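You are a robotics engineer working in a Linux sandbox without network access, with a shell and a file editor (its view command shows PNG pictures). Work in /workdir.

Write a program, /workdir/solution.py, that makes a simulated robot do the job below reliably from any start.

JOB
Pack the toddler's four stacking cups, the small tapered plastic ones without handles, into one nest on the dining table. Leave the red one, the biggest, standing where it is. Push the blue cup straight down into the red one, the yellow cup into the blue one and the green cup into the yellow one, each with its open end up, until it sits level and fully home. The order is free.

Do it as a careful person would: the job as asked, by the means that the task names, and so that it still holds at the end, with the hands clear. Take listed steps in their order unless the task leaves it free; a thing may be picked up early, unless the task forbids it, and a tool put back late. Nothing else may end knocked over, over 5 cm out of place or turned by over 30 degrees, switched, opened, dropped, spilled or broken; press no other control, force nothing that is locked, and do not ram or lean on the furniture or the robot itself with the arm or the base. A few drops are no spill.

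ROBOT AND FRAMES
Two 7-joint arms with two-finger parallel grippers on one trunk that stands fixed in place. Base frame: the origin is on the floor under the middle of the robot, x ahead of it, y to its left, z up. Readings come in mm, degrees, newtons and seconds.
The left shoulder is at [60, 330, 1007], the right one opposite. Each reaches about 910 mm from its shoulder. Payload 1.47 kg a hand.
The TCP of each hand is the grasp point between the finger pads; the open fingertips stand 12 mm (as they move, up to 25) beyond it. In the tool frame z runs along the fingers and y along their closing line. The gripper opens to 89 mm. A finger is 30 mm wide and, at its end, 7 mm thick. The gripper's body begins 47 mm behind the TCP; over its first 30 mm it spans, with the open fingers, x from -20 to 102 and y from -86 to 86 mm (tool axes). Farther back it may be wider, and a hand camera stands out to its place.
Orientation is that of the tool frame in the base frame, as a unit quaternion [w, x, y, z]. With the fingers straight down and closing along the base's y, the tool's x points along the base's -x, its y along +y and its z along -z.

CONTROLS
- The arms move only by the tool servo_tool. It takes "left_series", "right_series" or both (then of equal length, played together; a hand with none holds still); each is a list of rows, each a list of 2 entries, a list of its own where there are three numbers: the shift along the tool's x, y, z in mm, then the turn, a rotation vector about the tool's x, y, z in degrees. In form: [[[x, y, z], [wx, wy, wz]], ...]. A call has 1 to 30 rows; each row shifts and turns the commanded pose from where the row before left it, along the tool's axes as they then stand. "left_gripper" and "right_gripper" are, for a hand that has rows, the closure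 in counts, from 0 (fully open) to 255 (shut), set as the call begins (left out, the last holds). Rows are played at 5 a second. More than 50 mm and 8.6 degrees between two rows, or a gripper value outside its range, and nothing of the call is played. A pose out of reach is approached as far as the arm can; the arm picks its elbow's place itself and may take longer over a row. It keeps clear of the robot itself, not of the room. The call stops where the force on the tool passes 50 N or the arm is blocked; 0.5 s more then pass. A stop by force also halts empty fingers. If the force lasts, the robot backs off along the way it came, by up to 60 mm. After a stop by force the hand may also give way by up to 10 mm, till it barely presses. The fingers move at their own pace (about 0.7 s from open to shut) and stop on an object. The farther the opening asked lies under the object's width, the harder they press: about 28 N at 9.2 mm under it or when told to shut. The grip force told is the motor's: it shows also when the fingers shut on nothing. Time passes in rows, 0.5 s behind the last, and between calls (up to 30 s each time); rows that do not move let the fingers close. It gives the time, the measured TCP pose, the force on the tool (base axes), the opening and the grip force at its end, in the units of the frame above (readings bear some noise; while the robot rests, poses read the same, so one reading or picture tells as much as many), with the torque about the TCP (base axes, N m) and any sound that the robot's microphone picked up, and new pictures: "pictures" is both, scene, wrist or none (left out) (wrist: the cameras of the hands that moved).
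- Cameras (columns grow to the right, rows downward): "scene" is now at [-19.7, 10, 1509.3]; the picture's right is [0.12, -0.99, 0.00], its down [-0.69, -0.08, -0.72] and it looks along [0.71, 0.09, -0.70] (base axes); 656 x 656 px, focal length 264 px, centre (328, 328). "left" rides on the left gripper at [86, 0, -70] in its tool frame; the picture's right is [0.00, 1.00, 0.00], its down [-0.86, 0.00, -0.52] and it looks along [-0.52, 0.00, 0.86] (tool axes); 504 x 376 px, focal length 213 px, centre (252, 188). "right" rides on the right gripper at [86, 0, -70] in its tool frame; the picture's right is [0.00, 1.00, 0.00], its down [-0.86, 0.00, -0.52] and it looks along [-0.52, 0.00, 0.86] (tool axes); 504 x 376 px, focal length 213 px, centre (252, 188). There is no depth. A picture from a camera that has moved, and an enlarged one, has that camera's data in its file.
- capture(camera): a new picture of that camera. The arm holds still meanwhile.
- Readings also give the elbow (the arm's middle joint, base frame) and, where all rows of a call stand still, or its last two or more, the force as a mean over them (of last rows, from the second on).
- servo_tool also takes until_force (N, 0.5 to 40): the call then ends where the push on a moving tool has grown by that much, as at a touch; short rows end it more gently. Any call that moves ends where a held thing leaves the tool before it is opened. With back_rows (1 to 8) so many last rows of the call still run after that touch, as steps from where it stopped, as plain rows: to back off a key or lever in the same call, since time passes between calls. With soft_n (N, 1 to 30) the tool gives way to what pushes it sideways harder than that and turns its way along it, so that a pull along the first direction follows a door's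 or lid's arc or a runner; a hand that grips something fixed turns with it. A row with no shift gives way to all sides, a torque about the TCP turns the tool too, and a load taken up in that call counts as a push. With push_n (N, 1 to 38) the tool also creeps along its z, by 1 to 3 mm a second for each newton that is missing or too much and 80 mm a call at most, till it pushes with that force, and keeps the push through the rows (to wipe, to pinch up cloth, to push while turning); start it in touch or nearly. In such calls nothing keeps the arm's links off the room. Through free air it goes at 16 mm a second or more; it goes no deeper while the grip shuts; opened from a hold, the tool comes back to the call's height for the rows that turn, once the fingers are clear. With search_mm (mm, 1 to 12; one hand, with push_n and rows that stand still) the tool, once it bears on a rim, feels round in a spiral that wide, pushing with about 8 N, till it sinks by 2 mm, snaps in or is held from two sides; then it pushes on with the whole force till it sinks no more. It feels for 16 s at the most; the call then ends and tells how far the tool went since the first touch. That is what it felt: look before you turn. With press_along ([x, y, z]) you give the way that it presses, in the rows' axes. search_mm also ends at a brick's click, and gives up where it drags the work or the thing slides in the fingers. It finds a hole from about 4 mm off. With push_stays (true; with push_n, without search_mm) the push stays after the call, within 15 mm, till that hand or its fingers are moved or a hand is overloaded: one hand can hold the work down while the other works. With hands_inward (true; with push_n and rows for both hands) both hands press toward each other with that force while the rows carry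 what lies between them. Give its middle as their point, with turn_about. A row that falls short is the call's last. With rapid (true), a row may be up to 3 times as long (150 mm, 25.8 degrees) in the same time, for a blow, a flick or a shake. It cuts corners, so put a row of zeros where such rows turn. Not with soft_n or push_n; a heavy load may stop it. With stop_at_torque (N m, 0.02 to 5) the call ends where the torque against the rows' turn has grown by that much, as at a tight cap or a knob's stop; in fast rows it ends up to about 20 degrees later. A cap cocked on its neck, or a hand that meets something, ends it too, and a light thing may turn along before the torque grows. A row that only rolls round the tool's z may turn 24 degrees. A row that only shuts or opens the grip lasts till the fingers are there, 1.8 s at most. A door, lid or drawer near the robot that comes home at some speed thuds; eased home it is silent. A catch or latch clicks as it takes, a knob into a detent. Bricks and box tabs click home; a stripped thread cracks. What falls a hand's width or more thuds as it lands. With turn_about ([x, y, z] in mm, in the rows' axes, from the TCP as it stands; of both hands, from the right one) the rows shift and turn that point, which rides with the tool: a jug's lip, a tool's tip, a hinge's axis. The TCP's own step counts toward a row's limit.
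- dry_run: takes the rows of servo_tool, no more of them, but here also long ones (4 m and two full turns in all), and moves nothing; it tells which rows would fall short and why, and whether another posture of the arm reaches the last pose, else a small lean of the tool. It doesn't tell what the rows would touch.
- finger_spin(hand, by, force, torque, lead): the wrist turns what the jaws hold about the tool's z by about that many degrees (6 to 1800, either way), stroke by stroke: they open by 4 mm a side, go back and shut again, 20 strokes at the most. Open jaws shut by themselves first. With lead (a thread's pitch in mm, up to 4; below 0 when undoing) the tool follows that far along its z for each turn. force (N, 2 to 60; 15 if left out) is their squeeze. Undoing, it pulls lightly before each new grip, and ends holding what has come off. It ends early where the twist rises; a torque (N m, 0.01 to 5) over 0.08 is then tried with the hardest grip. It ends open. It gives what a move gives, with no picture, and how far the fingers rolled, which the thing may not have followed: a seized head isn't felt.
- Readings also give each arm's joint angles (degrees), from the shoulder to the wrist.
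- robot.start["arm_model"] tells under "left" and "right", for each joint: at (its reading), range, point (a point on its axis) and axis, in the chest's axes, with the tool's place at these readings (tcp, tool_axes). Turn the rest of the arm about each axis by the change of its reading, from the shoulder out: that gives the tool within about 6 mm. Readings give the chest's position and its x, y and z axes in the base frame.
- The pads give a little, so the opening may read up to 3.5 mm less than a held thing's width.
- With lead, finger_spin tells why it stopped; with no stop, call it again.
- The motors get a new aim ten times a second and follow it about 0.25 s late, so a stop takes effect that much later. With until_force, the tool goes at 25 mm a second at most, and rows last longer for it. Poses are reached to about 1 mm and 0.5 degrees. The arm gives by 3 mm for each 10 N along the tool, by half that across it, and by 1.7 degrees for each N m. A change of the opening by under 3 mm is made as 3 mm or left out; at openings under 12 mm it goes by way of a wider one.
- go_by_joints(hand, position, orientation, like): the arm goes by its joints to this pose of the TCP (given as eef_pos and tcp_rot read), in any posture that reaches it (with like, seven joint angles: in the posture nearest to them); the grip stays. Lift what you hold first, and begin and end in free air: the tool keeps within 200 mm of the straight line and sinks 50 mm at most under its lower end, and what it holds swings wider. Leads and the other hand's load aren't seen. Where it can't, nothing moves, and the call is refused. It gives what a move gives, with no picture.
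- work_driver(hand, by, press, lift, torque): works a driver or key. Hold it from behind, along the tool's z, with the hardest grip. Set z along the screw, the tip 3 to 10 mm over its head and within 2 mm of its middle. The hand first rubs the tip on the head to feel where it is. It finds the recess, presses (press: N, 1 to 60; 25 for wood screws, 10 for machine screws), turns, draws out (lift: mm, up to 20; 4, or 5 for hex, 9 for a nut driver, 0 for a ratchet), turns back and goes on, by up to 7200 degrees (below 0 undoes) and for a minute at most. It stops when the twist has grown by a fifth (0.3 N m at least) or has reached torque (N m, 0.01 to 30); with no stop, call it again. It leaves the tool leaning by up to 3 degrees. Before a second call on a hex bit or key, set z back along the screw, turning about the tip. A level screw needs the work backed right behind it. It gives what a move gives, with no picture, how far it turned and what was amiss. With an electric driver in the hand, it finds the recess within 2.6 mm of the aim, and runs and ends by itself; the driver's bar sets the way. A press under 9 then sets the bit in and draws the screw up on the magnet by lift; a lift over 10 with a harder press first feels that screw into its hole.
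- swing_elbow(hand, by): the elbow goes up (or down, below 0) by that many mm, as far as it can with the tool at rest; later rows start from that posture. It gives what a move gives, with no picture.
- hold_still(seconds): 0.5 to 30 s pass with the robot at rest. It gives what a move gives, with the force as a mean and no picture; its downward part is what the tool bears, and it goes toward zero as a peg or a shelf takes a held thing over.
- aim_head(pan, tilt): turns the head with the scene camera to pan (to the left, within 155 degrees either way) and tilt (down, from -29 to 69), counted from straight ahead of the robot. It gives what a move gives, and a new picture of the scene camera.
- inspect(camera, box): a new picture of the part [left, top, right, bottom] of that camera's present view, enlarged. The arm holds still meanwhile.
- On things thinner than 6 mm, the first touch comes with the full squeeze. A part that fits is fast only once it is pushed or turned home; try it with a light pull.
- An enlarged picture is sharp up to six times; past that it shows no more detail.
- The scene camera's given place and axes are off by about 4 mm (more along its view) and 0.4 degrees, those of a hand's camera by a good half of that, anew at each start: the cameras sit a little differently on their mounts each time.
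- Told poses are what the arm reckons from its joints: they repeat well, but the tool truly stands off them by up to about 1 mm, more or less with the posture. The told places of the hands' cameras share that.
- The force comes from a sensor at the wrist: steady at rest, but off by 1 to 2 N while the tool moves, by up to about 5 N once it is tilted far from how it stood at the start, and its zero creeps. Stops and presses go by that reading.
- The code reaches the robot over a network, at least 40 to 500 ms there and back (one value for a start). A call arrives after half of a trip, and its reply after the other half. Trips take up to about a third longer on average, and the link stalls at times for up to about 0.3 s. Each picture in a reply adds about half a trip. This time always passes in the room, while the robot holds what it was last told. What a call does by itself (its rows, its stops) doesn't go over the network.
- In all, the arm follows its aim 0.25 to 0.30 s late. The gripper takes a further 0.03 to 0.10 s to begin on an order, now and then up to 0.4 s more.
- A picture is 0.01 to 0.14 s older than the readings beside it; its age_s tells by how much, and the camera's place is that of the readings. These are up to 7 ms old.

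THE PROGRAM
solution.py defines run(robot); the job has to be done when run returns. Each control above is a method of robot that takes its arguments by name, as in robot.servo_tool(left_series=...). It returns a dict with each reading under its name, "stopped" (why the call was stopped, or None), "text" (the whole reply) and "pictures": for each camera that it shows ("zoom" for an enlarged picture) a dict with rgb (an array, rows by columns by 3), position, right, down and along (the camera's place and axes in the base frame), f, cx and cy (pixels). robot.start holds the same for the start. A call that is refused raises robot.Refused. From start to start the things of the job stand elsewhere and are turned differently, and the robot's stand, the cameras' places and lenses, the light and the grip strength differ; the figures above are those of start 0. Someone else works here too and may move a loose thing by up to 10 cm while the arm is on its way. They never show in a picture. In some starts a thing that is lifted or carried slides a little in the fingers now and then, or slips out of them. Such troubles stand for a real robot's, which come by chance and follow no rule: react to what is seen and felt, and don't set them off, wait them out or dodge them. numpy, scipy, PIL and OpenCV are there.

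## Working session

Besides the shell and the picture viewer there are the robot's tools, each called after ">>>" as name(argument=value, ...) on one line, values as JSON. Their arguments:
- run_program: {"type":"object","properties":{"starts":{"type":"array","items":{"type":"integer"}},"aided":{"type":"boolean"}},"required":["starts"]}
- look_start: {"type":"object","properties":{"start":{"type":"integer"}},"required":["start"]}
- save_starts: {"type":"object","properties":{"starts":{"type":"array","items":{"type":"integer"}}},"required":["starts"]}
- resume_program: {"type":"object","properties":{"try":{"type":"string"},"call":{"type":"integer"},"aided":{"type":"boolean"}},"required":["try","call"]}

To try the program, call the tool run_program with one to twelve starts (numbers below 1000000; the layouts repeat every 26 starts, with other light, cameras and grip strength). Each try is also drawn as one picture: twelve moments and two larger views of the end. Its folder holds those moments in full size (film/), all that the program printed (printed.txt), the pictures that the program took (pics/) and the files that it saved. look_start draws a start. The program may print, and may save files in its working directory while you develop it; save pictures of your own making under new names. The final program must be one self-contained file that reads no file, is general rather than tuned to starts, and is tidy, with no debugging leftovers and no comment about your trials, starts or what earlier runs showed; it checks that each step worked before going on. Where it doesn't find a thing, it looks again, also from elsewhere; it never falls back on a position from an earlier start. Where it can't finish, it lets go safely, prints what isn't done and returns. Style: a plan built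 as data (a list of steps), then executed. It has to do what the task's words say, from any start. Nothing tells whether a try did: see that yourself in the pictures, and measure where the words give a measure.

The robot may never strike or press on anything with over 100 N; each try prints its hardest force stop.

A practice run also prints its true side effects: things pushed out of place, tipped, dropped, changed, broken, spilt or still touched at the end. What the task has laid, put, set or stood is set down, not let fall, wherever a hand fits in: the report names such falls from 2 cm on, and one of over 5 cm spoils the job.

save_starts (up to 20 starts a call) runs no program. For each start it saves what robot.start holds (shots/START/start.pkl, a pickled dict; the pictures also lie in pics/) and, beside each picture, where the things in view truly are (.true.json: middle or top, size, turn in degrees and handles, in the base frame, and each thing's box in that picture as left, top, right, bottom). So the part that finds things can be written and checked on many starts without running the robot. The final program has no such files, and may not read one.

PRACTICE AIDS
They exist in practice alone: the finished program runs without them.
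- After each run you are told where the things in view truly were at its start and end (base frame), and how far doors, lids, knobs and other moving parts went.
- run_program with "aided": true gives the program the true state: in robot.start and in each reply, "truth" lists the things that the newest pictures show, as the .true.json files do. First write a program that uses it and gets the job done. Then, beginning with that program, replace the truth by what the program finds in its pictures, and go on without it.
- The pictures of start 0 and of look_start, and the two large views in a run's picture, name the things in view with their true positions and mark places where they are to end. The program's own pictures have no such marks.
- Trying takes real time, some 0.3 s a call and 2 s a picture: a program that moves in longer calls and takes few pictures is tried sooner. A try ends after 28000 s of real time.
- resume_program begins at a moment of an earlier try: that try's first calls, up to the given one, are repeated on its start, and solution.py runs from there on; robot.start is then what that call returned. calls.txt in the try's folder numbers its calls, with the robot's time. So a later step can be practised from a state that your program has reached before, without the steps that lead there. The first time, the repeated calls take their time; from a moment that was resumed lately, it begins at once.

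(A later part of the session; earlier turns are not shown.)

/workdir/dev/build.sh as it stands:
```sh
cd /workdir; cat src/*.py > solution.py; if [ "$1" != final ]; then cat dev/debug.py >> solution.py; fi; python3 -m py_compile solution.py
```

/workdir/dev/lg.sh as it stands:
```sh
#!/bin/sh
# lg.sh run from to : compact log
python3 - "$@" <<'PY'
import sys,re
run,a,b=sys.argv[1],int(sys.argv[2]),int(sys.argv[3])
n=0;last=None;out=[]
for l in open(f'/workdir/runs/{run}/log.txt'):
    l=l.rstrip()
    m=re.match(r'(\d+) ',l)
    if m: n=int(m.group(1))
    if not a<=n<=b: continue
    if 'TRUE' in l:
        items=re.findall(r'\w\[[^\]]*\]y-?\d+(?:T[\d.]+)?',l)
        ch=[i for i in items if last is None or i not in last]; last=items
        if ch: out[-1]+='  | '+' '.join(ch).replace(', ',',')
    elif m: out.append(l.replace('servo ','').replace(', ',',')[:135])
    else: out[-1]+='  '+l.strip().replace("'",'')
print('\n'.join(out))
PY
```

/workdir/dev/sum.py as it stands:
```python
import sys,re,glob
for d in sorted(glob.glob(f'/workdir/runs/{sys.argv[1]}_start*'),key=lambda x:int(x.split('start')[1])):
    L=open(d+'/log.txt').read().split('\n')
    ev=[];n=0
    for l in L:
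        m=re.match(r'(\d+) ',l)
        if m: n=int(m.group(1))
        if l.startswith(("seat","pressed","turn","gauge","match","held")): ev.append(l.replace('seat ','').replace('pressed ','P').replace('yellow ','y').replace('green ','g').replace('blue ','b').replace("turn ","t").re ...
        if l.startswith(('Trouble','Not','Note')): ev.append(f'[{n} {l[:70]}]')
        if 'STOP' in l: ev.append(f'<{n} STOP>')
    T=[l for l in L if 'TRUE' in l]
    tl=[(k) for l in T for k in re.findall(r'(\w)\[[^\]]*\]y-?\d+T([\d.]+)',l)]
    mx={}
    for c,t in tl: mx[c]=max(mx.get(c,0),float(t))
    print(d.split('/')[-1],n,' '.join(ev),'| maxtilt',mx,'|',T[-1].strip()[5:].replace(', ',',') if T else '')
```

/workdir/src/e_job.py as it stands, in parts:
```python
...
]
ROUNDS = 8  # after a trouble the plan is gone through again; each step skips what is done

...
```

```bash
cd /workdir && sh dev/lg.sh 058_start32 85 97; echo; sh dev/lg.sh 058_start33 87 99; echo;  sh dev/lg.sh 058_start33 129 140; echo; sh dev/lg.sh 058_start54 72 84
```

```text
85 push_home.press_down.feel.lower r t163.5 [586.0,-60.8,788.2] F[0.7,0.0,0.4] w0.0 g20.0 TOUCH  | b[587,-60,775]y19 r[812,10,778]y-79 y[587,-60,778]y99 g[587,-60,780]y-136  pressed green 0.5
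86 push_home.press_down.rise r t164.7 [585.7,-60.5,855.6] F[0.5,-0.1,0.2] w0.0 g19.7
87 put_into.pick.approach r t166.8 [585.9,-60.5,854.9] F[0.7,-0.2,-0.8] w88.7 g0.1  see [blue, yellow, green] [585.7 -61. ] 1.0
88 put_into.pick.close_on r t168.0 [587.2,-59.7,843.5] F[0.6,-0.3,-0.6] w88.7 g0.0
89 put_into.pick.close_on.lower r t169.8 [587.5,-60.6,814.2] F[0.7,0.0,-0.5] w88.7 g0.0
90 put_into.pick.close_on.set_fingers r t171.4 [587.5,-59.2,815.1] F[1.3,0.3,1.2] w80.1 g24.9  | b[587,-59,775]y19 y[587,-59,778]y99 g[587,-59,780]y-136
91 put_into.pick.carry r t172.5 [587.2,-59.7,831.3] F[0.8,-0.4,-0.5] w66.8 g0.0 STOP stopped in row 1 (right hand): the held thing left  | b[587,-49,775]y10 y[587,-49,778]y90 g[587,-49,780]y-145  Trouble: the right arm didnt arrive: stopped in row 1 (right hand): the held thing left the tool; the commanded pose is now the measured one.
92 recover.let_go r t174.2 [586.7,-59.4,831.8] F[0.7,-0.3,-0.7] w88.7 g0.1
93 recover.rise r t175.3 [586.4,-59.8,880.1] F[0.8,-0.1,-0.7] w88.7 g0.1
94 survey.park r t177.6 [457.7,-254.3,980.3] F[0.4,-0.2,-0.4] w88.7 g0.1
95 go_by survey.park r t179.4 [329.5,-450.6,1079.9] F[0.9,0.2,-0.6] w88.7 g0.0 J[-30.2,-52.0,-1.1,144.8,10.0,70.0,-33.2]
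96 aim_h survey.views
97 inspe survey.views  see [red] [812.2  17.4] 1.0  see [blue] [587.1 -42.2] 0.94  see [blue, yellow] [587.1 -42.2] 0.94  see [blue, yellow, green] [587.1 -42.2] 0.94

87 put_into.pick.approach r t163.6 [667.4,-61.4,879.1] F[-1.1,-0.1,-0.3] w88.8 g0.0  | b[668,-61,775]y-132 r[839,-54,778]y-93 y[668,-61,778]y-32 g[668,-61,780]y-87  see [blue, yellow, green] [667.6 -60.9] 1.0
88 put_into.pick.approach r t165.0 [668.3,-62.0,854.1] F[-1.0,-0.3,-0.3] w88.8 g0.1  see [blue, yellow, green] [667.7 -60.7] 1.0
89 put_into.pick.close_on r t166.2 [670.1,-61.3,842.8] F[-1.2,-0.2,0.0] w88.8 g0.0
90 put_into.pick.close_on.lower r t168.0 [670.2,-60.8,812.8] F[-1.1,-0.3,0.0] w88.8 g0.0
91 put_into.pick.close_on.set_fingers r t169.6 [670.2,-60.8,813.0] F[-1.1,0.0,0.2] w75.5 g26.4  | b[668,-62,775]y-133 y[668,-62,778]y-33 g[668,-62,780]y-88
92 put_into.pick.carry r t170.4 [669.8,-61.2,829.0] F[-1.2,-0.3,-0.8] w75.5 g26.6  | b[668,-62,791]y-133 y[668,-62,794]y-33 g[668,-62,796]y-88  route [667.72604847 -60.74059288] [728. -43.] True
93 put_into.convey.carry r t171.9 [731.0,-44.4,829.4] F[-1.3,-0.2,0.3] w67.7 g0.1 STOP stopped in row 5 (right hand): the held thing le  | b[718,-45,775]y-140 y[718,-45,778]y-40 g[718,-45,780]y-95  Trouble: the right arm didnt arrive: stopped in row 5 (right hand): the held thing left the tool; the commanded pose is now the measured one.
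94 recover.let_go r t173.6 [730.9,-44.3,830.1] F[-1.3,-0.3,-0.1] w88.4 g0.1
95 recover.rise r t174.6 [731.0,-44.1,878.9] F[-1.4,-0.2,-0.4] w88.4 g0.1
96 survey.park r t176.6 [530.4,-246.1,979.6] F[-1.4,0.0,-0.2] w88.4 g0.0
97 go_by survey.park r t178.3 [330.0,-449.8,1080.1] F[-1.2,0.6,-0.1] w88.4 g0.0 J[-30.0,-51.9,-1.1,144.7,10.0,70.0,-33.0]
98 aim_h survey.views
99 inspe survey.views  see [red] [855.1 -58.6] 0.85  see [blue] [732.1 -48.6] 0.92  see [blue, yellow] [732.1 -48.6] 0.92  see [blue, yellow, green] [732.1 -48.6] 0.92

129 push_home.press_down.feel.lower r t236.0 [717.7,-46.0,790.6] F[-0.3,0.0,0.4] w0.0 g22.2 TOUCH  | b[719,-46,775]y-139 r[839,-54,778]y-93 y[719,-46,778]y-39 g[719,-46,780]y-94  pressed green 0.0
130 push_home.press_down.rise r t237.0 [717.4,-45.9,854.9] F[0.1,0.1,-0.3] w0.0 g22.1
131 put_into.pick.approach r t239.0 [719.2,-45.5,854.8] F[-1.4,-0.3,0.1] w88.8 g0.1  see [red] [838.6 -54.9] 1.0  see [blue, yellow, green] [718.9 -46. ] 1.0
132 put_into.pick.close_on r t240.1 [720.6,-45.3,844.3] F[-1.4,-0.2,0.1] w88.8 g0.0
133 put_into.pick.close_on.lower r t241.9 [720.6,-45.7,814.3] F[-1.4,-0.4,0.3] w88.8 g0.1
134 put_into.pick.close_on.set_fingers r t243.5 [720.5,-45.5,814.4] F[-1.1,0.1,0.6] w77.0 g23.5  | b[720,-46,775]y-139 y[720,-46,778]y-39 g[720,-46,780]y-94
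135 put_into.pick.carry r t244.4 [720.6,-45.9,830.7] F[-1.4,-0.3,0.4] w75.8 g1.2  | b[719,-44,775]y-138 y[719,-44,778]y-38 g[719,-44,780]y-93  Trouble: the blue cup isnt in the fingers.
136 recover.let_go r t246.0 [720.4,-45.3,831.5] F[-1.2,-0.1,0.0] w88.8 g0.0
137 recover.rise r t247.0 [720.6,-45.4,879.7] F[-1.3,-0.2,0.2] w88.8 g0.0
138 survey.park r t249.4 [525.7,-247.7,979.6] F[-1.1,-0.7,-0.1] w88.8 g0.1
139 go_by survey.park r t253.1 [330.1,-450.3,1080.7] F[-0.8,0.4,-0.3] w88.8 g0.0 J[-30.0,-51.8,-1.0,144.5,9.8,70.1,-32.5]
140 aim_h survey.views

72 push_home.press_down.rise r t140.6 [651.5,-106.0,855.2] F[0.2,-0.1,-0.6] w0.0 g22.3  | b[653,-106,775]y172 r[820,-30,778]y-87 y[653,-106,778]y117 g[653,-106,780]y152
73 put_into.pick.approach r t142.4 [652.9,-107.3,855.1] F[0.4,0.0,-0.4] w88.8 g0.1  see [blue, yellow, green] [ 653.3 -106.5] 1.0
74 put_into.pick.close_on r t143.5 [655.5,-106.1,843.4] F[0.2,0.0,-0.3] w88.8 g0.1
75 put_into.pick.close_on.lower r t145.3 [655.5,-106.3,814.0] F[0.4,0.1,-0.3] w88.8 g0.1
76 put_into.pick.close_on.set_fingers r t147.0 [655.5,-106.1,814.5] F[0.7,0.1,1.0] w77.2 g25.2  | b[654,-107,775]y172 y[654,-107,778]y117 g[654,-107,780]y152
77 put_into.pick.carry r t147.9 [655.3,-106.3,830.6] F[0.5,0.2,-1.4] w77.2 g24.9  | b[653,-107,791]y172 y[653,-107,795]y117 g[653,-107,796]y152  route [ 653.25567574 -106.48038362] [719. -70.] True
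78 put_into.convey.carry r t149.4 [721.8,-70.2,830.3] F[0.3,0.0,-0.4] w66.8 g0.2 STOP stopped in row 5 (right hand): the held thing lef  | b[689,-81,775]y174 y[689,-81,778]y119 g[689,-81,780]y154  Trouble: the right arm didnt arrive: stopped in row 5 (right hand): the held thing left the tool; the commanded pose is now the measured one.
79 recover.let_go r t151.0 [720.8,-70.1,830.9] F[0.4,0.1,-0.6] w88.8 g0.1
80 recover.rise r t151.9 [720.8,-70.5,879.9] F[0.3,-0.6,-0.6] w88.8 g0.1
81 survey.park r t153.9 [524.7,-259.5,980.2] F[0.0,0.1,-0.8] w88.8 g0.0
82 go_by survey.park r t155.6 [329.7,-449.8,1080.1] F[0.0,0.1,-0.4] w88.8 g0.0 J[-30.0,-51.8,-1.0,144.6,9.8,70.2,-32.7]
83 aim_h survey.views
84 inspe survey.views  see [red] [821.9 -29.4] 1.0  see [blue] [692.5 -80.6] 0.9  see [blue, yellow] [692.5 -80.6] 0.9  see [blue, yellow, green] [692.5 -80.6] 0.9
```

```bash
cd /workdir && sh dev/lg.sh 058_start52 85 160
```

```text
85 pick.approach.use.park l t165.9 [465.9,217.5,979.4] F[0.1,-0.1,-0.2] w0.0 g18.7  | b[604,-15,775]y-29 r[784,-85,778]y-2 y[604,-15,778]y141 g[604,-15,780]y-4
86 go_by pick.approach.use.park l t168.4 [330.9,449.3,1079.7] F[0.0,-0.1,-0.3] w0.0 g18.8 J[-29.7,-51.7,-0.9,144.6,9.7,70.0,-32.5]
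87 put_into.pick.approach r t172.0 [604.9,-17.2,878.4] F[-0.1,-0.5,1.1] w88.8 g0.1  see [blue, yellow, green] [605.3 -17.4] 1.0
88 put_into.pick.approach r t173.5 [606.8,-19.2,854.4] F[-0.3,-0.7,1.3] w88.8 g0.0  see [blue, yellow, green] [605.2 -16.9] 1.0
89 put_into.pick.close_on r t174.8 [609.8,-16.6,840.9] F[0.0,-0.7,0.8] w88.8 g0.2
90 put_into.pick.close_on.lower r t176.6 [609.8,-16.7,810.2] F[-0.4,-0.6,1.3] w88.8 g0.0
91 put_into.pick.close_on.set_fingers r t178.3 [609.8,-16.9,812.1] F[-0.8,-0.3,3.9] w78.3 g22.8  | b[606,-19,775]y-31 y[606,-19,778]y139 g[606,-19,780]y-6
92 put_into.pick.carry r t179.3 [609.8,-17.0,827.5] F[-0.5,-0.3,0.0] w78.3 g23.2  | b[606,-20,790]y-31 y[606,-20,793]y139 g[606,-20,795]y-6  route [605.21211416 -16.87221824] [689. -27.] True
93 put_into.convey.carry r t181.3 [693.6,-29.0,827.9] F[-1.1,-0.3,0.0] w78.3 g23.6  | b[690,-31,790]y-42 y[690,-31,794]y128 g[690,-31,795]y-17  held blue 16 [ 3.4 -5. ] 0.83  Trouble: the blue cup has shifted in the fingers.
94 recover.set_down.lower r t182.4 [693.5,-28.5,818.3] F[0.0,-0.5,0.3] w78.3 g23.3  | b[689,-30,781]y-42 y[689,-30,784]y128 g[689,-30,786]y-17
95 recover.set_down.lower r t184.2 [694.0,-28.6,812.3] F[-0.3,-0.9,1.0] w78.3 g22.7 TOUCH  | b[690,-30,775]y-42 y[690,-30,778]y128 g[690,-30,780]y-17
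96 recover.set_down.let_go r t185.9 [693.5,-28.4,812.6] F[-0.4,-0.6,1.0] w88.8 g0.1  | g[690,-30,780]y-18
97 recover.set_down.rise r t187.0 [692.7,-28.1,879.2] F[-0.2,-0.8,0.3] w88.8 g0.1
98 survey.park r t189.0 [510.1,-238.3,980.7] F[-0.4,-0.1,0.7] w88.8 g0.0
99 go_by survey.park r t190.6 [329.5,-450.2,1079.8] F[-0.5,-0.1,0.7] w88.8 g0.1 J[-30.0,-51.8,-1.1,144.6,9.9,70.2,-32.7]
100 aim_h survey.views
101 inspe survey.views  see [red] [789.3 -86.6] 0.79  see [blue] [694.1 -32. ] 0.98  see [blue, yellow] [694.1 -32. ] 0.98  see [blue, yellow, green] [694.1 -32. ] 0.98
102 put_into.pick.approach r t196.5 [693.7,-31.7,880.0] F[-0.5,-0.8,0.9] w88.8 g0.1  see [red] [783.2 -85.2] 0.92  see [blue, yellow, green] [689.4 -30.6] 0.98
103 put_into.pick.approach r t198.0 [689.3,-30.5,855.1] F[-0.5,-0.5,1.0] w88.8 g0.0  see [red] [783.  -84.9] 1.0  see [blue, yellow, green] [689.3 -30.4] 1.0
104 put_into.pick.close_on r t199.2 [692.3,-28.5,841.8] F[-0.6,-0.9,0.9] w88.8 g0.0
105 put_into.pick.close_on.lower r t201.1 [692.3,-28.0,811.8] F[-0.5,-1.1,1.1] w88.8 g0.0
106 put_into.pick.close_on.set_fingers r t202.8 [692.3,-27.9,812.1] F[-0.2,-0.9,0.9] w75.6 g23.1  | b[689,-29,775]y-42 y[689,-29,778]y128 g[689,-29,780]y-17
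107 put_into.pick.carry r t203.8 [692.1,-28.6,829.2] F[-0.7,-0.9,0.2] w75.6 g22.9  | b[689,-30,792]y-42 y[689,-30,795]y128 g[689,-30,797]y-17  route [689.25087765 -30.35830531] [688. -27.] True
108 put_into.convey.carry r t205.0 [690.8,-25.7,829.0] F[-0.6,-0.7,-0.3] w75.6 g22.5  | b[692,-25,792]y-48T4 y[691,-25,795]y122T4 g[691,-25,796]y-24T4  held blue 16 [2.8 1.3] 0.69  see [red] [783.3 -85. ] 0.81
109 put_into.carry r t206.6 [690.9,-26.1,887.6] F[-0.6,-0.4,0.5] w75.6 g22.5  | b[692,-26,850]y-48T4 y[692,-26,853]y122T4 g[692,-26,855]y-24T4
110 put_into.carry r t208.5 [786.3,-83.5,888.5] F[-0.6,-0.6,0.2] w75.6 g23.0  | b[787,-83,851]y-48T4 y[787,-83,854]y122T4 g[787,-83,856]y-24T4
111 put_into.match_facets.lower r t210.4 [786.8,-83.6,865.2] F[-0.1,-0.6,1.3] w75.6 g21.6 TOUCH  | b[788,-83,827]y-48T5 y[788,-83,831]y121T5 g[788,-83,832]y-24T5  Trouble: the blue cup didnt go into the red one.
112 recover.set_down.rise r t211.4 [786.0,-83.6,879.3] F[-0.2,-0.8,0.0] w75.6 g22.7  | b[787,-83,842]y-48T5 y[787,-83,845]y122T5 g[787,-83,847]y-24T5
113 recover.set_down r t213.3 [691.2,-26.0,879.4] F[-0.4,-0.8,0.2] w75.6 g22.9  | b[692,-26,842]y-49T5 y[692,-26,845]y121T5 g[692,-26,847]y-24T5
114 recover.set_down.lower r t216.4 [691.1,-26.0,819.4] F[-0.6,-0.5,0.0] w75.6 g23.1  | b[692,-25,782]y-48T5 y[692,-26,785]y122T5 g[692,-26,787]y-24T5
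115 recover.set_down.lower r t218.0 [690.7,-25.6,814.4] F[-0.8,-0.8,-0.2] w75.6 g22.8 TOUCH  | b[691,-26,778]y-48T1 y[690,-26,781]y122T1 g[690,-26,782]y-23T1
116 recover.set_down.let_go r t219.7 [691.1,-25.6,815.4] F[-0.6,-0.5,0.5] w88.8 g0.0  | b[693,-25,775]y-48 y[693,-25,778]y122 g[693,-25,780]y-23
117 recover.set_down.rise r t220.9 [690.7,-25.6,880.4] F[-0.1,-0.4,0.4] w88.8 g0.1
118 survey.park r t222.9 [509.8,-238.2,979.7] F[-0.5,-0.2,0.3] w88.8 g0.0
119 go_by survey.park r t225.3 [330.6,-449.2,1079.7] F[-0.8,0.3,0.8] w88.8 g0.1 J[-29.6,-51.6,-1.2,144.5,9.8,70.1,-32.5]
120 aim_h survey.views
121 inspe survey.views  see [red] [789.6 -86.5] 0.81  see [blue] [697.9 -26.3] 0.98  see [blue, yellow] [697.9 -26.3] 0.98  see [blue, yellow, green] [697.9 -26.3] 0.98
122 put_into.pick.approach r t231.2 [698.9,-25.8,879.8] F[-0.3,-0.4,1.3] w88.8 g0.1  see [red] [783.8 -84.7] 0.98  see [blue, yellow, green] [693.6 -24.7] 1.0
123 put_into.pick.approach r t233.7 [693.8,-24.4,854.6] F[-0.6,-0.6,1.1] w88.8 g0.1  see [red] [783.8 -84.9] 0.98  see [blue, yellow, green] [693.3 -24.8] 1.0
124 put_into.pick.close_on r t235.0 [696.8,-24.3,841.6] F[-0.4,-0.7,1.0] w88.8 g0.1
125 put_into.pick.close_on.lower r t236.8 [696.4,-23.8,811.9] F[-0.5,-0.5,1.0] w88.8 g0.0
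126 put_into.pick.close_on.set_fingers r t238.7 [696.4,-23.9,812.3] F[-0.8,-0.4,2.3] w77.9 g20.0  | b[694,-25,775]y-48 y[694,-25,778]y122 g[694,-25,780]y-23
127 put_into.pick.carry r t239.7 [697.1,-24.1,828.2] F[-0.5,-0.1,0.1] w77.9 g20.0  | b[694,-25,791]y-48 y[694,-25,794]y122 g[694,-25,796]y-23  route [693.34524714 -24.83305776] [689. -27.] True
128 put_into.convey.carry r t240.9 [692.2,-26.1,828.5] F[-0.3,-0.4,0.0] w77.9 g20.3  | b[689,-27,791]y-44 y[689,-27,795]y126 g[689,-27,796]y-19  held blue 16 [0.7 0.1] 0.79  see [red] [783.9 -84.8] 0.81
129 put_into.carry r t242.5 [691.9,-25.9,887.0] F[0.0,-0.4,0.2] w77.9 g20.3  | b[689,-27,850]y-44 y[689,-27,853]y126 g[689,-27,854]y-19
130 put_into.carry r t244.5 [787.0,-83.7,887.2] F[-0.6,-1.0,-0.3] w77.9 g19.9  | b[784,-85,850]y-44 y[784,-85,853]y126 g[784,-85,854]y-19
131 put_into.match_facets.lower r t247.2 [786.6,-83.8,834.9] F[-0.4,0.1,0.3] w77.9 g19.9  | b[784,-85,797]y-44 y[784,-85,801]y126 g[784,-85,802]y-19
132 put_into.match_facets.carry r t248.3 [787.1,-84.4,831.8] F[-0.2,-0.2,-0.2] w77.9 g19.5  | b[784,-85,794]y-53 y[784,-85,798]y117 g[784,-85,799]y-28
133 put_into.match_facets r t250.5 [787.1,-84.7,825.7] F[-0.7,-0.2,0.9] w77.7 g19.8 TOUCH  | b[784,-85,788]y-53 y[784,-85,792]y117 g[784,-85,793]y-28
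134 put_into.match_facets r t251.4 [787.0,-83.3,832.1] F[-0.5,-0.1,-0.2] w77.7 g20.1  | b[784,-84,795]y-53 y[784,-84,798]y117 g[784,-84,800]y-28
135 put_into.match_facets.carry r t252.2 [787.3,-83.7,832.0] F[-0.4,-0.6,-0.2] w77.7 g20.0  | b[784,-85,795]y-49 y[784,-85,798]y121 g[784,-85,799]y-24
136 put_into.match_facets r t254.6 [787.2,-84.0,825.8] F[-0.7,-0.6,0.8] w77.7 g19.6 TOUCH  | b[784,-85,788]y-49 y[784,-85,792]y121 g[784,-85,793]y-24
137 put_into.match_facets r t255.4 [786.8,-83.9,832.0] F[-0.3,-0.5,-0.1] w77.7 g19.6  | b[784,-85,794]y-49 y[784,-85,798]y121 g[784,-85,799]y-24
138 put_into.match_facets.carry r t256.3 [786.8,-83.5,832.0] F[-0.5,-1.0,-0.1] w77.7 g19.3  | b[784,-85,794]y-46 y[784,-85,798]y124 g[784,-85,799]y-21
139 put_into.match_facets r t258.6 [787.2,-83.6,825.9] F[-0.6,-0.7,1.0] w77.7 g19.4 TOUCH  | b[785,-85,788]y-46 r[785,-85,778]y-2 y[785,-85,792]y124 g[785,-85,793]y-21
140 put_into.match_facets r t259.6 [786.6,-83.3,832.2] F[-0.2,-0.3,-0.1] w77.7 g19.9  | b[784,-85,795]y-46 r[784,-85,778]y-2 y[784,-85,798]y124 g[784,-85,799]y-21
141 put_into.match_facets.carry r t260.4 [786.8,-83.6,832.1] F[-0.6,-0.3,-0.2] w77.7 g19.9  | b[784,-85,794]y-42 y[784,-85,798]y128 g[784,-85,799]y-17
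142 put_into.match_facets r t262.7 [787.3,-83.6,825.8] F[-0.5,-0.4,1.2] w77.7 g20.0 TOUCH  | b[785,-85,788]y-42 r[785,-85,778]y-2 y[785,-85,792]y128 g[785,-85,793]y-17
143 put_into.match_facets r t263.6 [786.7,-83.5,832.0] F[-0.7,-0.4,0.0] w77.7 g19.6  | b[784,-85,795]y-42 r[784,-85,778]y-2 y[784,-85,798]y128 g[784,-85,799]y-17
144 put_into.match_facets.carry r t264.4 [786.8,-83.1,832.1] F[-0.6,-0.6,0.2] w77.7 g19.6  | b[784,-85,795]y-38 y[784,-85,798]y132 g[784,-85,799]y-13
145 put_into.match_facets r t266.7 [786.5,-83.3,825.8] F[-0.1,-0.4,0.7] w77.7 g19.7 TOUCH  | b[784,-85,788]y-38 y[784,-85,792]y132 g[784,-85,793]y-13
146 put_into.match_facets r t267.6 [786.9,-83.6,832.4] F[-0.5,-0.6,-0.3] w77.7 g19.6  | b[784,-85,795]y-38 r[784,-84,778]y-1 y[784,-85,798]y132 g[784,-85,800]y-13
147 put_into.match_facets.carry r t268.5 [787.2,-84.0,832.7] F[-0.8,-0.6,0.1] w77.7 g20.1  | b[785,-85,795]y-34 r[784,-85,778]y-1 y[785,-85,799]y136 g[785,-85,800]y-9
148 put_into.match_facets r t270.8 [786.7,-84.0,825.9] F[-0.7,-0.3,0.8] w77.7 g19.8 TOUCH  | b[784,-85,788]y-34 y[784,-86,792]y136 g[784,-86,793]y-9
149 put_into.match_facets r t271.7 [786.6,-83.1,831.8] F[-0.5,-0.2,-0.1] w77.7 g19.9  | b[784,-84,794]y-34 y[784,-84,798]y136 g[784,-84,799]y-10  match [5.5, 5.6, 5.7, 5.6, 5.6, 5.7] -9.4
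150 put_into.match_facets.carry r t273.1 [787.2,-83.8,832.2] F[-0.7,-0.6,0.3] w77.7 g19.5  | b[784,-84,795]y-53 r[784,-84,778]y-2 y[784,-84,798]y117 g[784,-84,800]y-28
151 put_into.lower r t273.9 [787.1,-83.5,830.6] F[-0.6,-0.1,-0.1] w77.7 g19.3  | b[784,-84,793]y-53 y[784,-84,797]y117 g[784,-84,798]y-28
152 put_into.lower r t275.5 [787.5,-83.5,825.8] F[-0.2,-0.1,1.1] w77.7 g19.8 TOUCH  | b[785,-84,788]y-53 y[785,-84,792]y117 g[785,-84,793]y-28
153 put_into.let_go r t277.2 [787.7,-83.4,826.6] F[-0.3,-0.3,0.5] w88.8 g0.0  | b[785,-84,783]y-57 r[785,-84,778]y-2 y[785,-84,787]y113 g[785,-84,788]y-32
154 put_into.rise r t278.9 [786.5,-83.8,858.8] F[0.0,-0.1,0.8] w88.8 g0.1
155 push_home.press_down.push_points.approach r t281.1 [783.7,-84.8,860.4] F[-0.3,-0.7,0.6] w88.8 g0.1  see [red, blue, yellow, green] [784.5 -84.1] 0.65
156 push_home.press_down.gauge.feel r t283.0 [707.6,-105.9,861.2] F[-0.3,-0.1,0.6] w0.0 g18.8
157 press_down.gauge.feel.lower r t286.8 [707.8,-105.4,782.9] F[-0.3,-0.4,0.9] w0.0 g19.0
158 press_down.gauge.feel.lower r t288.4 [707.5,-105.8,777.7] F[-0.3,-0.2,1.0] w0.0 g18.2 TOUCH  gauge right [ 710. -105.] 0.2
159 push_home.press_down.gauge.rise r t289.6 [707.4,-105.4,861.2] F[-0.2,-0.3,0.8] w0.0 g18.0
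160 push_home.press_down.feel r t291.2 [794.4,-119.5,860.9] F[-0.7,-0.2,0.7] w0.0 g18.7
```

```bash
cd /workdir && sed -i 's/^ROUNDS = 8/ROUNDS = 10/' src/e_job.py && sh dev/build.sh
```

```text
(no output)
```

>>> run_program(starts=[56,57,58,59,60,61,62,63,64], aided=true)

```text
start 56: the program ran to its end; ended at 240 s after 135 calls; force stops 0; side effects: none; picture: runs/059_start56/film.png
truly, at the start (base frame, mm): stacking cup middle [597.0, 41.0, 775.0], turned 14.0 degrees; stacking cup middle [841.0, -2.0, 778.0], turned -111.0 degrees; stacking cup middle [648.0, 195.0, 772.0], turned 76.0 degrees; stacking cup middle [543.0, 187.0, 769.0], turned -78.0 degrees
truly, at the end (base frame, mm): stacking cup middle [841.0, 0.0, 783.0], turned 13.0 degrees; stacking cup middle [841.0, 0.0, 778.0], turned -112.0 degrees; stacking cup middle [841.0, 0.0, 786.0], turned 48.0 degrees; stacking cup middle [841.0, 0.0, 787.0], turned -97.0 degrees
truly, parts that move: lunch box lid turns from 0 (shut) to 130 (open) degrees: -0 at the start, -0 to -0 on the way, -0 at the end
The four cups are nested and pressed home.
END

start 57: the program ran to its end; ended at 223 s after 115 calls; force stops 0; side effects: none; picture: runs/059_start57/film.png
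truly, at the start (base frame, mm): stacking cup middle [640.0, -27.0, 775.0], turned -142.0 degrees; stacking cup middle [805.0, 95.0, 778.0], turned 140.0 degrees; stacking cup middle [590.0, 356.0, 772.0], turned -114.0 degrees; stacking cup middle [652.0, 202.0, 769.0], turned 103.0 degrees
truly, at the end (base frame, mm): stacking cup middle [811.0, 94.0, 783.0], turned -120.0 degrees; stacking cup middle [811.0, 94.0, 778.0], turned 140.0 degrees; stacking cup middle [811.0, 94.0, 786.0], turned -130.0 degrees; stacking cup middle [811.0, 94.0, 787.0], turned 105.0 degrees
truly, parts that move: lunch box lid turns from 0 (shut) to 130 (open) degrees: -0 at the start, -0 to -0 on the way, -0 at the end
The four cups are nested and pressed home.
END

start 58: the program ran to its end; ended at 265 s after 133 calls; force stops 0; side effects: none; picture: runs/059_start58/film.png
truly, at the start (base frame, mm): stacking cup middle [586.0, -60.0, 775.0], turned 18.0 degrees; stacking cup middle [812.0, 10.0, 778.0], turned -79.0 degrees; stacking cup middle [730.0, 144.0, 772.0], turned 111.0 degrees; stacking cup middle [744.0, -121.0, 769.0], turned -137.0 degrees
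truly, at the end (base frame, mm): stacking cup middle [813.0, 10.0, 783.0], turned 21.0 degrees; stacking cup middle [813.0, 10.0, 778.0], turned -79.0 degrees; stacking cup middle [813.0, 10.0, 786.0], turned 101.0 degrees; stacking cup middle [813.0, 10.0, 787.0], turned -134.0 degrees
truly, parts that move: lunch box lid turns from 0 (shut) to 130 (open) degrees: -0 at the start, -0 to -0 on the way, -0 at the end
The four cups are nested and pressed home.
END

start 59: the program ran to its end; ended at 238 s after 136 calls; force stops 0; side effects: none; picture: runs/059_start59/film.png
truly, at the start (base frame, mm): stacking cup middle [829.0, 70.0, 775.0], turned -118.0 degrees; stacking cup middle [839.0, -54.0, 778.0], turned -93.0 degrees; stacking cup middle [665.0, 114.0, 772.0], turned -30.0 degrees; stacking cup middle [530.0, 46.0, 769.0], turned -80.0 degrees
truly, at the end (base frame, mm): stacking cup middle [839.0, -55.0, 785.0], turned -137.0 degrees; stacking cup middle [839.0, -55.0, 778.0], turned -84.0 degrees; stacking cup middle [839.0, -55.0, 788.0], turned -37.0 degrees; stacking cup middle [839.0, -55.0, 789.0], turned -72.0 degrees
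truly, parts that move: lunch box lid turns from 0 (shut) to 130 (open) degrees: -0 at the start, -0 to -0 on the way, -0 at the end
The four cups are nested and pressed home.
END

start 60: the program ran to its end; ended at 544 s after 248 calls; force stops 0; side effects: none; picture: runs/059_start60/film.png
truly, at the start (base frame, mm): stacking cup middle [756.0, -91.0, 775.0], turned -28.0 degrees; stacking cup middle [738.0, 174.0, 778.0], turned 164.0 degrees; stacking cup middle [883.0, 225.0, 772.0], turned -132.0 degrees; stacking cup middle [584.0, -131.0, 769.0], turned -78.0 degrees
truly, at the end (base frame, mm): stacking cup middle [737.0, 173.0, 783.0], turned 3.0 degrees; stacking cup middle [737.0, 173.0, 778.0], turned 173.0 degrees; stacking cup middle [737.0, 173.0, 786.0], turned -122.0 degrees; stacking cup middle [737.0, 173.0, 788.0], turned -67.0 degrees
truly, parts that move: lunch box lid turns from 0 (shut) to 130 (open) degrees: -0 at the start, -0 to -0 on the way, -0 at the end
Trouble: the green cup won't go home.
Trouble: the red cup is out of reach.
The four cups are nested and pressed home.
END

start 61: the program ran to its end; ended at 204 s after 123 calls; force stops 0; side effects: none; picture: runs/059_start61/film.png
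truly, at the start (base frame, mm): stacking cup middle [762.0, -39.0, 775.0], turned -19.0 degrees; stacking cup middle [616.0, 155.0, 778.0], turned -82.0 degrees; stacking cup middle [762.0, 226.0, 772.0], turned -127.0 degrees; stacking cup middle [552.0, -22.0, 769.0], turned -94.0 degrees
truly, at the end (base frame, mm): stacking cup middle [617.0, 152.0, 783.0], turned -2.0 degrees; stacking cup middle [617.0, 152.0, 778.0], turned -82.0 degrees; stacking cup middle [617.0, 152.0, 786.0], turned -127.0 degrees; stacking cup middle [617.0, 152.0, 788.0], turned -72.0 degrees
truly, parts that move: lunch box lid turns from 0 (shut) to 130 (open) degrees: -0 at the start, -0 to -0 on the way, -0 at the end
The four cups are nested and pressed home.
END

start 62: the program ran to its end; ended at 206 s after 123 calls; force stops 0; side effects: none; picture: runs/059_start62/film.png
truly, at the start (base frame, mm): stacking cup middle [859.0, -69.0, 775.0], turned 89.0 degrees; stacking cup middle [601.0, 9.0, 778.0], turned 41.0 degrees; stacking cup middle [880.0, 218.0, 772.0], turned 128.0 degrees; stacking cup middle [770.0, 201.0, 769.0], turned 8.0 degrees
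truly, at the end (base frame, mm): stacking cup middle [930.0, -102.0, 775.0], turned 87.0 degrees; stacking cup middle [601.0, 9.0, 778.0], turned 41.0 degrees; stacking cup middle [880.0, 218.0, 772.0], turned 128.0 degrees; stacking cup middle [770.0, 201.0, 769.0], turned 8.0 degrees; mug middle [895.0, -214.0, 798.0], turned -27.0 degrees; empty seltzer can middle [1050.0, -250.0, 811.0], turned -90.0 degrees; salt shaker middle [1050.0, 50.0, 794.0], turned -90.0 degrees; pepper mill middle [1150.0, 20.0, 840.0], turned -90.0 degrees; baby bib middle [1205.0, -172.0, 751.0], its own corners [[1056.0, -109.0, 751.0], [1114.0, -299.0, 751.0], [1341.0, -229.0, 751.0], [1283.0, -40.0, 751.0]], 100% lying open; lunch box lid middle [1080.0, 248.0, 804.0], turned to -0.0 degrees (shut 0.0, open 130.0); lunch box middle [1080.0, 250.0, 775.0], turned 0.0 degrees
truly, parts that move: lunch box lid turns from 0 (shut) to 130 (open) degrees: -0 at the start, -0 to -0 on the way, -0 at the end
Trouble: the right arm didn't arrive: it fell short.
Trouble: the right arm didn't arrive: it fell short.
Trouble: the right arm didn't arrive: it fell short.
Trouble: the right arm didn't arrive: it fell short.
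Trouble: the right arm didn't arrive: it fell short.
Trouble: the right arm didn't arrive: it fell short.
Trouble: the right arm didn't arrive: it fell short.
Trouble: the right arm didn't arrive: it fell short.
Trouble: the right arm didn't arrive: it fell short.
Trouble: the right arm didn't arrive: it fell short.
Trouble: the right arm didn't arrive: it fell short.
Trouble: the right arm didn't arrive: it fell short.
Trouble: the right arm didn't arrive: it fell short.
Trouble: the right arm didn't arrive: it fell short.
Trouble: the right arm didn't arrive: it fell short.
Trouble: the right arm didn't arrive: it fell short.
Trouble: the right arm didn't arrive: it fell short.
Trouble: the right arm didn't arrive: it fell short.
Trouble: the right arm didn't arrive: it fell short.
Trouble: the right arm didn't arrive: it fell short.
Not done: the blue cup isn't pressed home, the yellow cup isn't pressed home, the green cup isn't pressed home.
END

start 63: the program ran to its end; ended at 422 s after 203 calls; force stops 0; side effects: none; picture: runs/059_start63/film.png
truly, at the start (base frame, mm): stacking cup middle [598.0, 137.0, 775.0], turned 10.0 degrees; stacking cup middle [855.0, 6.0, 778.0], turned 135.0 degrees; stacking cup middle [725.0, 132.0, 772.0], turned -49.0 degrees; stacking cup middle [829.0, 150.0, 769.0], turned 72.0 degrees
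truly, at the end (base frame, mm): stacking cup middle [856.0, 6.0, 783.0], turned 9.0 degrees; stacking cup middle [856.0, 6.0, 778.0], turned 134.0 degrees; stacking cup middle [856.0, 6.0, 786.0], turned -46.0 degrees; stacking cup middle [856.0, 6.0, 787.0], turned 79.0 degrees
truly, parts that move: lunch box lid turns from 0 (shut) to 130 (open) degrees: -0 at the start, -0 to -0 on the way, -0 at the end
Trouble: the blue cup isn't in the fingers.
The four cups are nested and pressed home.
END

start 64: the program ran to its end; ended at 235 s after 128 calls; force stops 0; side effects: none; picture: runs/059_start64/film.png
truly, at the start (base frame, mm): stacking cup middle [723.0, -49.0, 775.0], turned -90.0 degrees; stacking cup middle [837.0, 60.0, 778.0], turned -106.0 degrees; stacking cup middle [660.0, 254.0, 772.0], turned 140.0 degrees; stacking cup middle [805.0, 264.0, 769.0], turned -21.0 degrees
truly, at the end (base frame, mm): stacking cup middle [836.0, 58.0, 783.0], turned -72.0 degrees; stacking cup middle [836.0, 58.0, 778.0], turned -107.0 degrees; stacking cup middle [836.0, 58.0, 786.0], turned 143.0 degrees; stacking cup middle [836.0, 58.0, 787.0], turned -27.0 degrees
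truly, parts that move: lunch box lid turns from 0 (shut) to 130 (open) degrees: -0 at the start, -0 to -0 on the way, -0 at the end
Trouble: the yellow cup isn't in the fingers.
The four cups are nested and pressed home.
END
```

```bash
cd /workdir && python3 dev/sum.py 059; sh dev/lg.sh 059_start62 1 22; grep -n "" runs/059_start62/log.txt | sed -n 14,32p | cut -c1-600
```

```text
059_start56 135 held y10 [ 0.8 -0.2] 0.73 Gleft [650. -15.] -0.2 y4.0 t11.25 y3.8 Py3.2 Py0.0 Py0.3 held g10 [ 1.2 -0.7] 0.6 g0.0 Pg0.1 held b44 [1.  0.8] 0.96 match [5.2, 4.2, 4.0, 4.7, 5.4, 4.7] -3.2 Gleft [785. -60.] -0.3 b0.4 Pb0.2 b0.0 Pb0.1 | maxtilt {'y': 3.0, 'r': 1.0} | b[841,0,783]y13 r[841,0,778]y-112 y[841,0,786]y48 g[841,0,787]y-97
059_start57 115 held y10 [ 1.6 -1.1] 0.58 Gleft [590.  30.] 0.1 y0.0 Py-0.2 held g10 [ 2.5 -1.4] 0.6 g0.4 Pg0.3 held b18 [0.9 0.9] 0.65 match [5.9, 5.9, 5.8, 6.0, 5.9, 5.7] 11.2 Gleft [740.  60.] -0.0 b0.0 Pb0.0 b-0.2 Pb-0.1 | maxtilt {'y': 2.0, 'b': 2.0, 'g': 2.0} | b[811,94,783]y-120 r[811,94,778]y140 y[811,94,786]y-130 g[811,94,787]y105
059_start58 133 held y10 [ 1.5 -0.4] 0.77 Gleft [635.   0.] 0.9 y5.9 t11.25 y0.0 Py0.1 held g10 [0.2 0.8] 0.6 Gright [635.   0.] 0.2 g0.4 Pg0.2 held b32 [1.5 1.4] 0.88 match [5.9, 7.0, 7.0, 5.6, 5.4, 5.2] 7.3 Gright [785. -60.] 0.2 b0.5 Pb0.3 b0.0 Pb0.0 | maxtilt {'y': 1.0, 'b': 1.0, 'g': 1.0} | b[813,10,783]y21 r[813,10,778]y-79 y[813,10,786]y101 g[813,10,787]y-134
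059_start59 136 held b18 [ 0.4 -0.5] 0.79 held y10 [ 0.2 -0.8] 0.69 Gleft [710.   0.] 1.1 y2.4 Py-0.2 Py-0.3 held g10 [ 0.9 -0.8] 0.6 g0.5 Pg0.6 held b32 [0.  1.6] 0.83 match [5.7, 5.9, 5.9, 5.6, 5.9, 5.7] 7.5 Gright [770. -15.] 0.3 b2.6 Pb2.0 Pb1.8 b1.2 Pb1.0 | maxtilt {'y': 2.0, 'g': 1.0, 'b': 1.0} | b[839,-55,785]y-137T1 r[839,-55,778]y-84 y[839,-55,788]y-37T1 g[839,-55,789]y-72T1
059_start60 248 held y34 [-0.1 -0.1] 0.94 Gright [680. -90.] 0.1 y0.0 Py-0.2 held g10 [1.  0.3] 0.77 g5.1 t11.25 <58 STOP> g5.1 t-5.625 <72 STOP> g4.9 t-11.25 g4.6 t5.625 g5.9 [114 Trouble: the green cup won't go home.] g5.6 t11.25 g5.7 t-5.625 g4.6 t-11.25 g-0.2 Pg-0.4 held b34 [0.3 0.2] 0.94 [180 Trouble: the red cup is out of reach.] held b10 [-0.1 -1. ] 0.79 match [5.5, 5.5, 5.0, 4.8, 4.5, 5.4] 3.1 Gleft [665. 210.] 0.4 b-0.2 Pb0.0 b-0.4 Pb-0.3 | maxtilt {'g': 1.0, 'b': 1.0, 'y': 1.0} | b[737,173,783]y3 r[737,173,778]y173 y[737,173,786]y-122 g[737,173,788]y-67
059_start61 123 held b24 [ 3.4 -1.9] 0.83 held y10 [ 0.1 -0.2] 0.73 Gleft [590.  60.] 0.1 y-0.1 Py-0.1 held g10 [ 1.5 -1. ] 0.6 g0.4 Pg0.3 held b10 [ 1.3 -0.4] 0.71 match [8.5, 7.4, 4.5, 4.4, 4.7, 5.3] 2.9 Gleft [695. 150.] -0.1 b0.2 Pb-0.1 b-0.1 Pb0.2 | maxtilt {'b': 3.0, 'r': 1.0} | b[617,152,783]y-2 r[617,152,778]y-82 y[617,152,786]y-127 g[617,152,788]y-72
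059_start62 123 [12 Trouble: the right arm didn't arrive: it fell short.] [14 Trouble: the right arm didn't arrive: it fell short.] [24 Trouble: the right arm didn't arrive: it fell short.] [26 Trouble: the right arm didn't arrive: it fell short.] [36 Trouble: the right arm didn't arrive: it fell short.] [38 Trouble: the right arm didn't arrive: it fell short.] [48 Trouble: the right arm didn't arrive: it fell short.] [50 Trouble: the right arm didn't arrive: it fell short.] [60 Trouble: the right arm didn't arrive: it fell short.] [62 Trouble: the right arm didn't arrive: it fell short.] [72 Trouble: the right arm didn't arrive: it fell short.] [74 Trouble: the right arm didn't arrive: it fell short.] [84 Trouble: the right arm didn't arrive: it fell short.] [86 Trouble: the right arm didn't arrive: it fell short.] [96 Trouble: the right arm didn't arrive: it fell short.] [98 Trouble: the right arm didn't arrive: it fell short.] [108 Trouble: the right arm didn't arrive: it fell short.] [110 Trouble: the right arm didn't arrive: it fell short.] [120 Trouble: the right arm didn't arrive: it fell short.] [122 Trouble: the right arm didn't arrive: it fell short.] [123 Not done: the blue cup isn't pressed home, the yellow cup isn't presse] | maxtilt {} | b[930,-102,775]y87 r[601,9,778]y41 y[880,218,772]y128 g[770,201,769]y8
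059_start63 203 held y10 [ 0.8 -0. ] 0.69 Gleft [620. 210.] -0.2 y0.1 Py0.0 held g12 [0.5 0. ] 0.69 g6.4 t11.25 g0.6 Pg0.6 [77 Trouble: the blue cup isn't in the fingers.] y0.3 Py0.5 y0.6 Py0.3 g0.3 Pg0.2 held b56 [-0.1 -0.4] 0.85 match [5.0, 5.1, 5.3, 4.8, 5.1, 5.3] 1.9 Gleft [785. -30.] -0.3 b3.5 Pb3.2 t11.25 b4.9 t-5.625 b0.0 Pb0.0 b0.1 Pb-0.1 | maxtilt {'g': 2.0, 'b': 2.0, 'y': 2.0} | b[856,6,783]y9 r[856,6,778]y134 y[856,6,786]y-46 g[856,6,787]y79
059_start64 128 [9 Trouble: the yellow cup isn't in the fingers.] held y18 [ 0.3 -1.2] 0.77 Gleft [665.   0.] -0.1 y3.5 Py-0.3 Py0.1 held g16 [ 1.5 -2.6] 0.6 g0.1 Pg0.2 held b32 [0.3 0.2] 0.83 match [6.3, 7.6, 7.8, 7.2, 5.3, 5.1] 8.4 Gleft [770.  15.] -0.2 b0.2 Pb0.1 b0.2 Pb-0.2 | maxtilt {'y': 38.0} | b[836,58,783]y-72 r[836,58,778]y-107 y[836,58,786]y143 g[836,58,787]y-27
1 go_by survey.park l t3.2 [330.1,450.1,1079.4] F[-0.1,-0.7,-0.2] w88.8 g0.0 J[-29.6,-52.1,-1.2,144.9,9.5,69.7,-32.2]  | b[859,-69,775]y89 r[601,9,778]y41 y[880,218,772]y128 g[770,201,769]y8
2 go_by survey.park r t6.2 [330.2,-450.1,1080.0] F[0.0,-0.1,0.0] w88.8 g0.1 J[-29.8,-51.9,-1.1,144.7,9.7,70.0,-32.4]
3 aim_h survey.views
4 inspe survey.views  see [red] [597.3   7.3] 1.0  see [blue] [851.2 -70.7] 1.0  see [yellow] [873.1 212.8] 1.0  see [green] [764.6 196.6] 1.0
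5 bring_near.pick.approach r t12.1 [851.8,-71.2,880.8] F[-0.1,-0.1,0.0] w88.8 g0.1  see [blue] [859.1 -69.7] 1.0
6 bring_near.pick.approach r t13.4 [859.1,-69.9,854.8] F[-0.3,-0.4,-0.1] w88.8 g0.1  | b[930,-102,775]y87  see [blue] [ 928.8 -102.6] 1.0
7 bring_near.pick.approach.rise r t14.5 [859.3,-69.7,880.2] F[-0.3,0.3,-0.1] w88.8 g0.0
8 bring_near.pick.approach r t16.1 [921.6,-104.9,879.8] F[-0.6,-0.1,-0.2] w88.8 g0.0  see [blue] [ 929.4 -102.4] 1.0
9 bring_near.pick.approach r t17.4 [918.8,-105.3,856.3] F[-0.2,0.6,1.8] w88.8 g0.1  see [blue] [ 929.3 -102.3] 1.0
10 bring_near.pick.draw_near.close_on r t18.5 [912.7,-105.5,854.0] F[6.8,3.7,15.2] w88.8 g0.2
11 bring_near.pick.draw_near.close_on r t20.1 [912.6,-105.4,853.9] F[6.6,3.8,14.9] w88.8 g0.1
12 bring_near.pick.draw_near.set_fingers r t21.5 [912.6,-105.4,853.9] F[6.5,3.8,14.9] w88.8 g0.1  Trouble: the right arm didnt arrive: it fell short.
13 recover.rise r t23.1 [909.5,-108.2,859.9] F[-0.3,-0.3,-0.5] w88.8 g0.1
14 recover.rise r t25.4 [909.3,-108.2,858.2] F[-0.5,-0.1,-0.4] w88.8 g0.1  Trouble: the right arm didnt arrive: it fell short.
15 recover.rise r t26.3 [909.2,-108.3,881.2] F[-0.2,-0.1,-0.5] w88.8 g0.1
16 survey.park r t28.5 [618.7,-279.6,980.6] F[-0.1,-0.1,-0.3] w88.8 g0.0
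17 go_by survey.park r t31.3 [329.5,-449.5,1080.5] F[-0.2,-0.5,0.0] w88.8 g0.0 J[-30.0,-51.9,-1.1,144.6,9.9,70.3,-32.5]
18 aim_h survey.views
19 inspe survey.views  see [red] [597.2   7.3] 1.0  see [blue] [ 920.2 -103.5] 1.0  see [yellow] [873.  212.6] 1.0  see [green] [764.5 196.5] 1.0
20 bring_near.pick.approach r t37.4 [920.3,-103.7,880.7] F[-0.5,-0.1,-0.2] w88.8 g0.0  see [blue] [ 929.1 -102.4] 1.0
21 bring_near.pick.approach r t38.7 [918.6,-105.0,855.2] F[-0.5,-0.4,-0.3] w88.8 g0.1  see [blue] [ 929.2 -102.3] 1.0
22 bring_near.pick.draw_near.close_on r t39.8 [911.2,-105.2,848.2] F[2.0,3.0,10.4] w88.8 g0.1
14:     TRUE b[859, -69, 775]y89 r[601, 9, 778]y41 y[880, 218, 772]y128 g[770, 201, 769]y8
15:     see ['blue'] [859.1 -69.7] 1.0
16:6 servo bring_near.pick.approach r t13.4 [859.1, -69.9, 854.8] F[-0.3, -0.4, -0.1] w88.8 g0.1
17:     TRUE b[930, -102, 775]y87 r[601, 9, 778]y41 y[880, 218, 772]y128 g[770, 201, 769]y8
18:     see ['blue'] [ 928.8 -102.6] 1.0
19:7 servo bring_near.pick.approach.rise r t14.5 [859.3, -69.7, 880.2] F[-0.3, 0.3, -0.1] w88.8 g0.0
20:     TRUE b[930, -102, 775]y87 r[601, 9, 778]y41 y[880, 218, 772]y128 g[770, 201, 769]y8
21:8 servo bring_near.pick.approach r t16.1 [921.6, -104.9, 879.8] F[-0.6, -0.1, -0.2] w88.8 g0.0
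22:     TRUE b[930, -102, 775]y87 r[601, 9, 778]y41 y[880, 218, 772]y128 g[770, 201, 769]y8
23:     see ['blue'] [ 929.4 -102.4] 1.0
24:9 servo bring_near.pick.approach r t17.4 [918.8, -105.3, 856.3] F[-0.2, 0.6, 1.8] w88.8 g0.1
25:     TRUE b[930, -102, 775]y87 r[601, 9, 778]y41 y[880, 218, 772]y128 g[770, 201, 769]y8
26:     see ['blue'] [ 929.3 -102.3] 1.0
27:10 servo bring_near.pick.draw_near.close_on r t18.5 [912.7, -105.5, 854.0] F[6.8, 3.7, 15.2] w88.8 g0.2
28:     TRUE b[930, -102, 775]y87 r[601, 9, 778]y41 y[880, 218, 772]y128 g[770, 201, 769]y8
29:11 servo bring_near.pick.draw_near.close_on r t20.1 [912.6, -105.4, 853.9] F[6.6, 3.8, 14.9] w88.8 g0.1
30:     TRUE b[930, -102, 775]y87 r[601, 9, 778]y41 y[880, 218, 772]y128 g[770, 201, 769]y8
31:12 servo bring_near.pick.draw_near.set_fingers r t21.5 [912.6, -105.4, 853.9] F[6.5, 3.8, 14.9] w88.8 g0.1
32:     TRUE b[930, -102, 775]y87 r[601, 9, 778]y41 y[880, 218, 772]y128 g[770, 201, 769]y8
```

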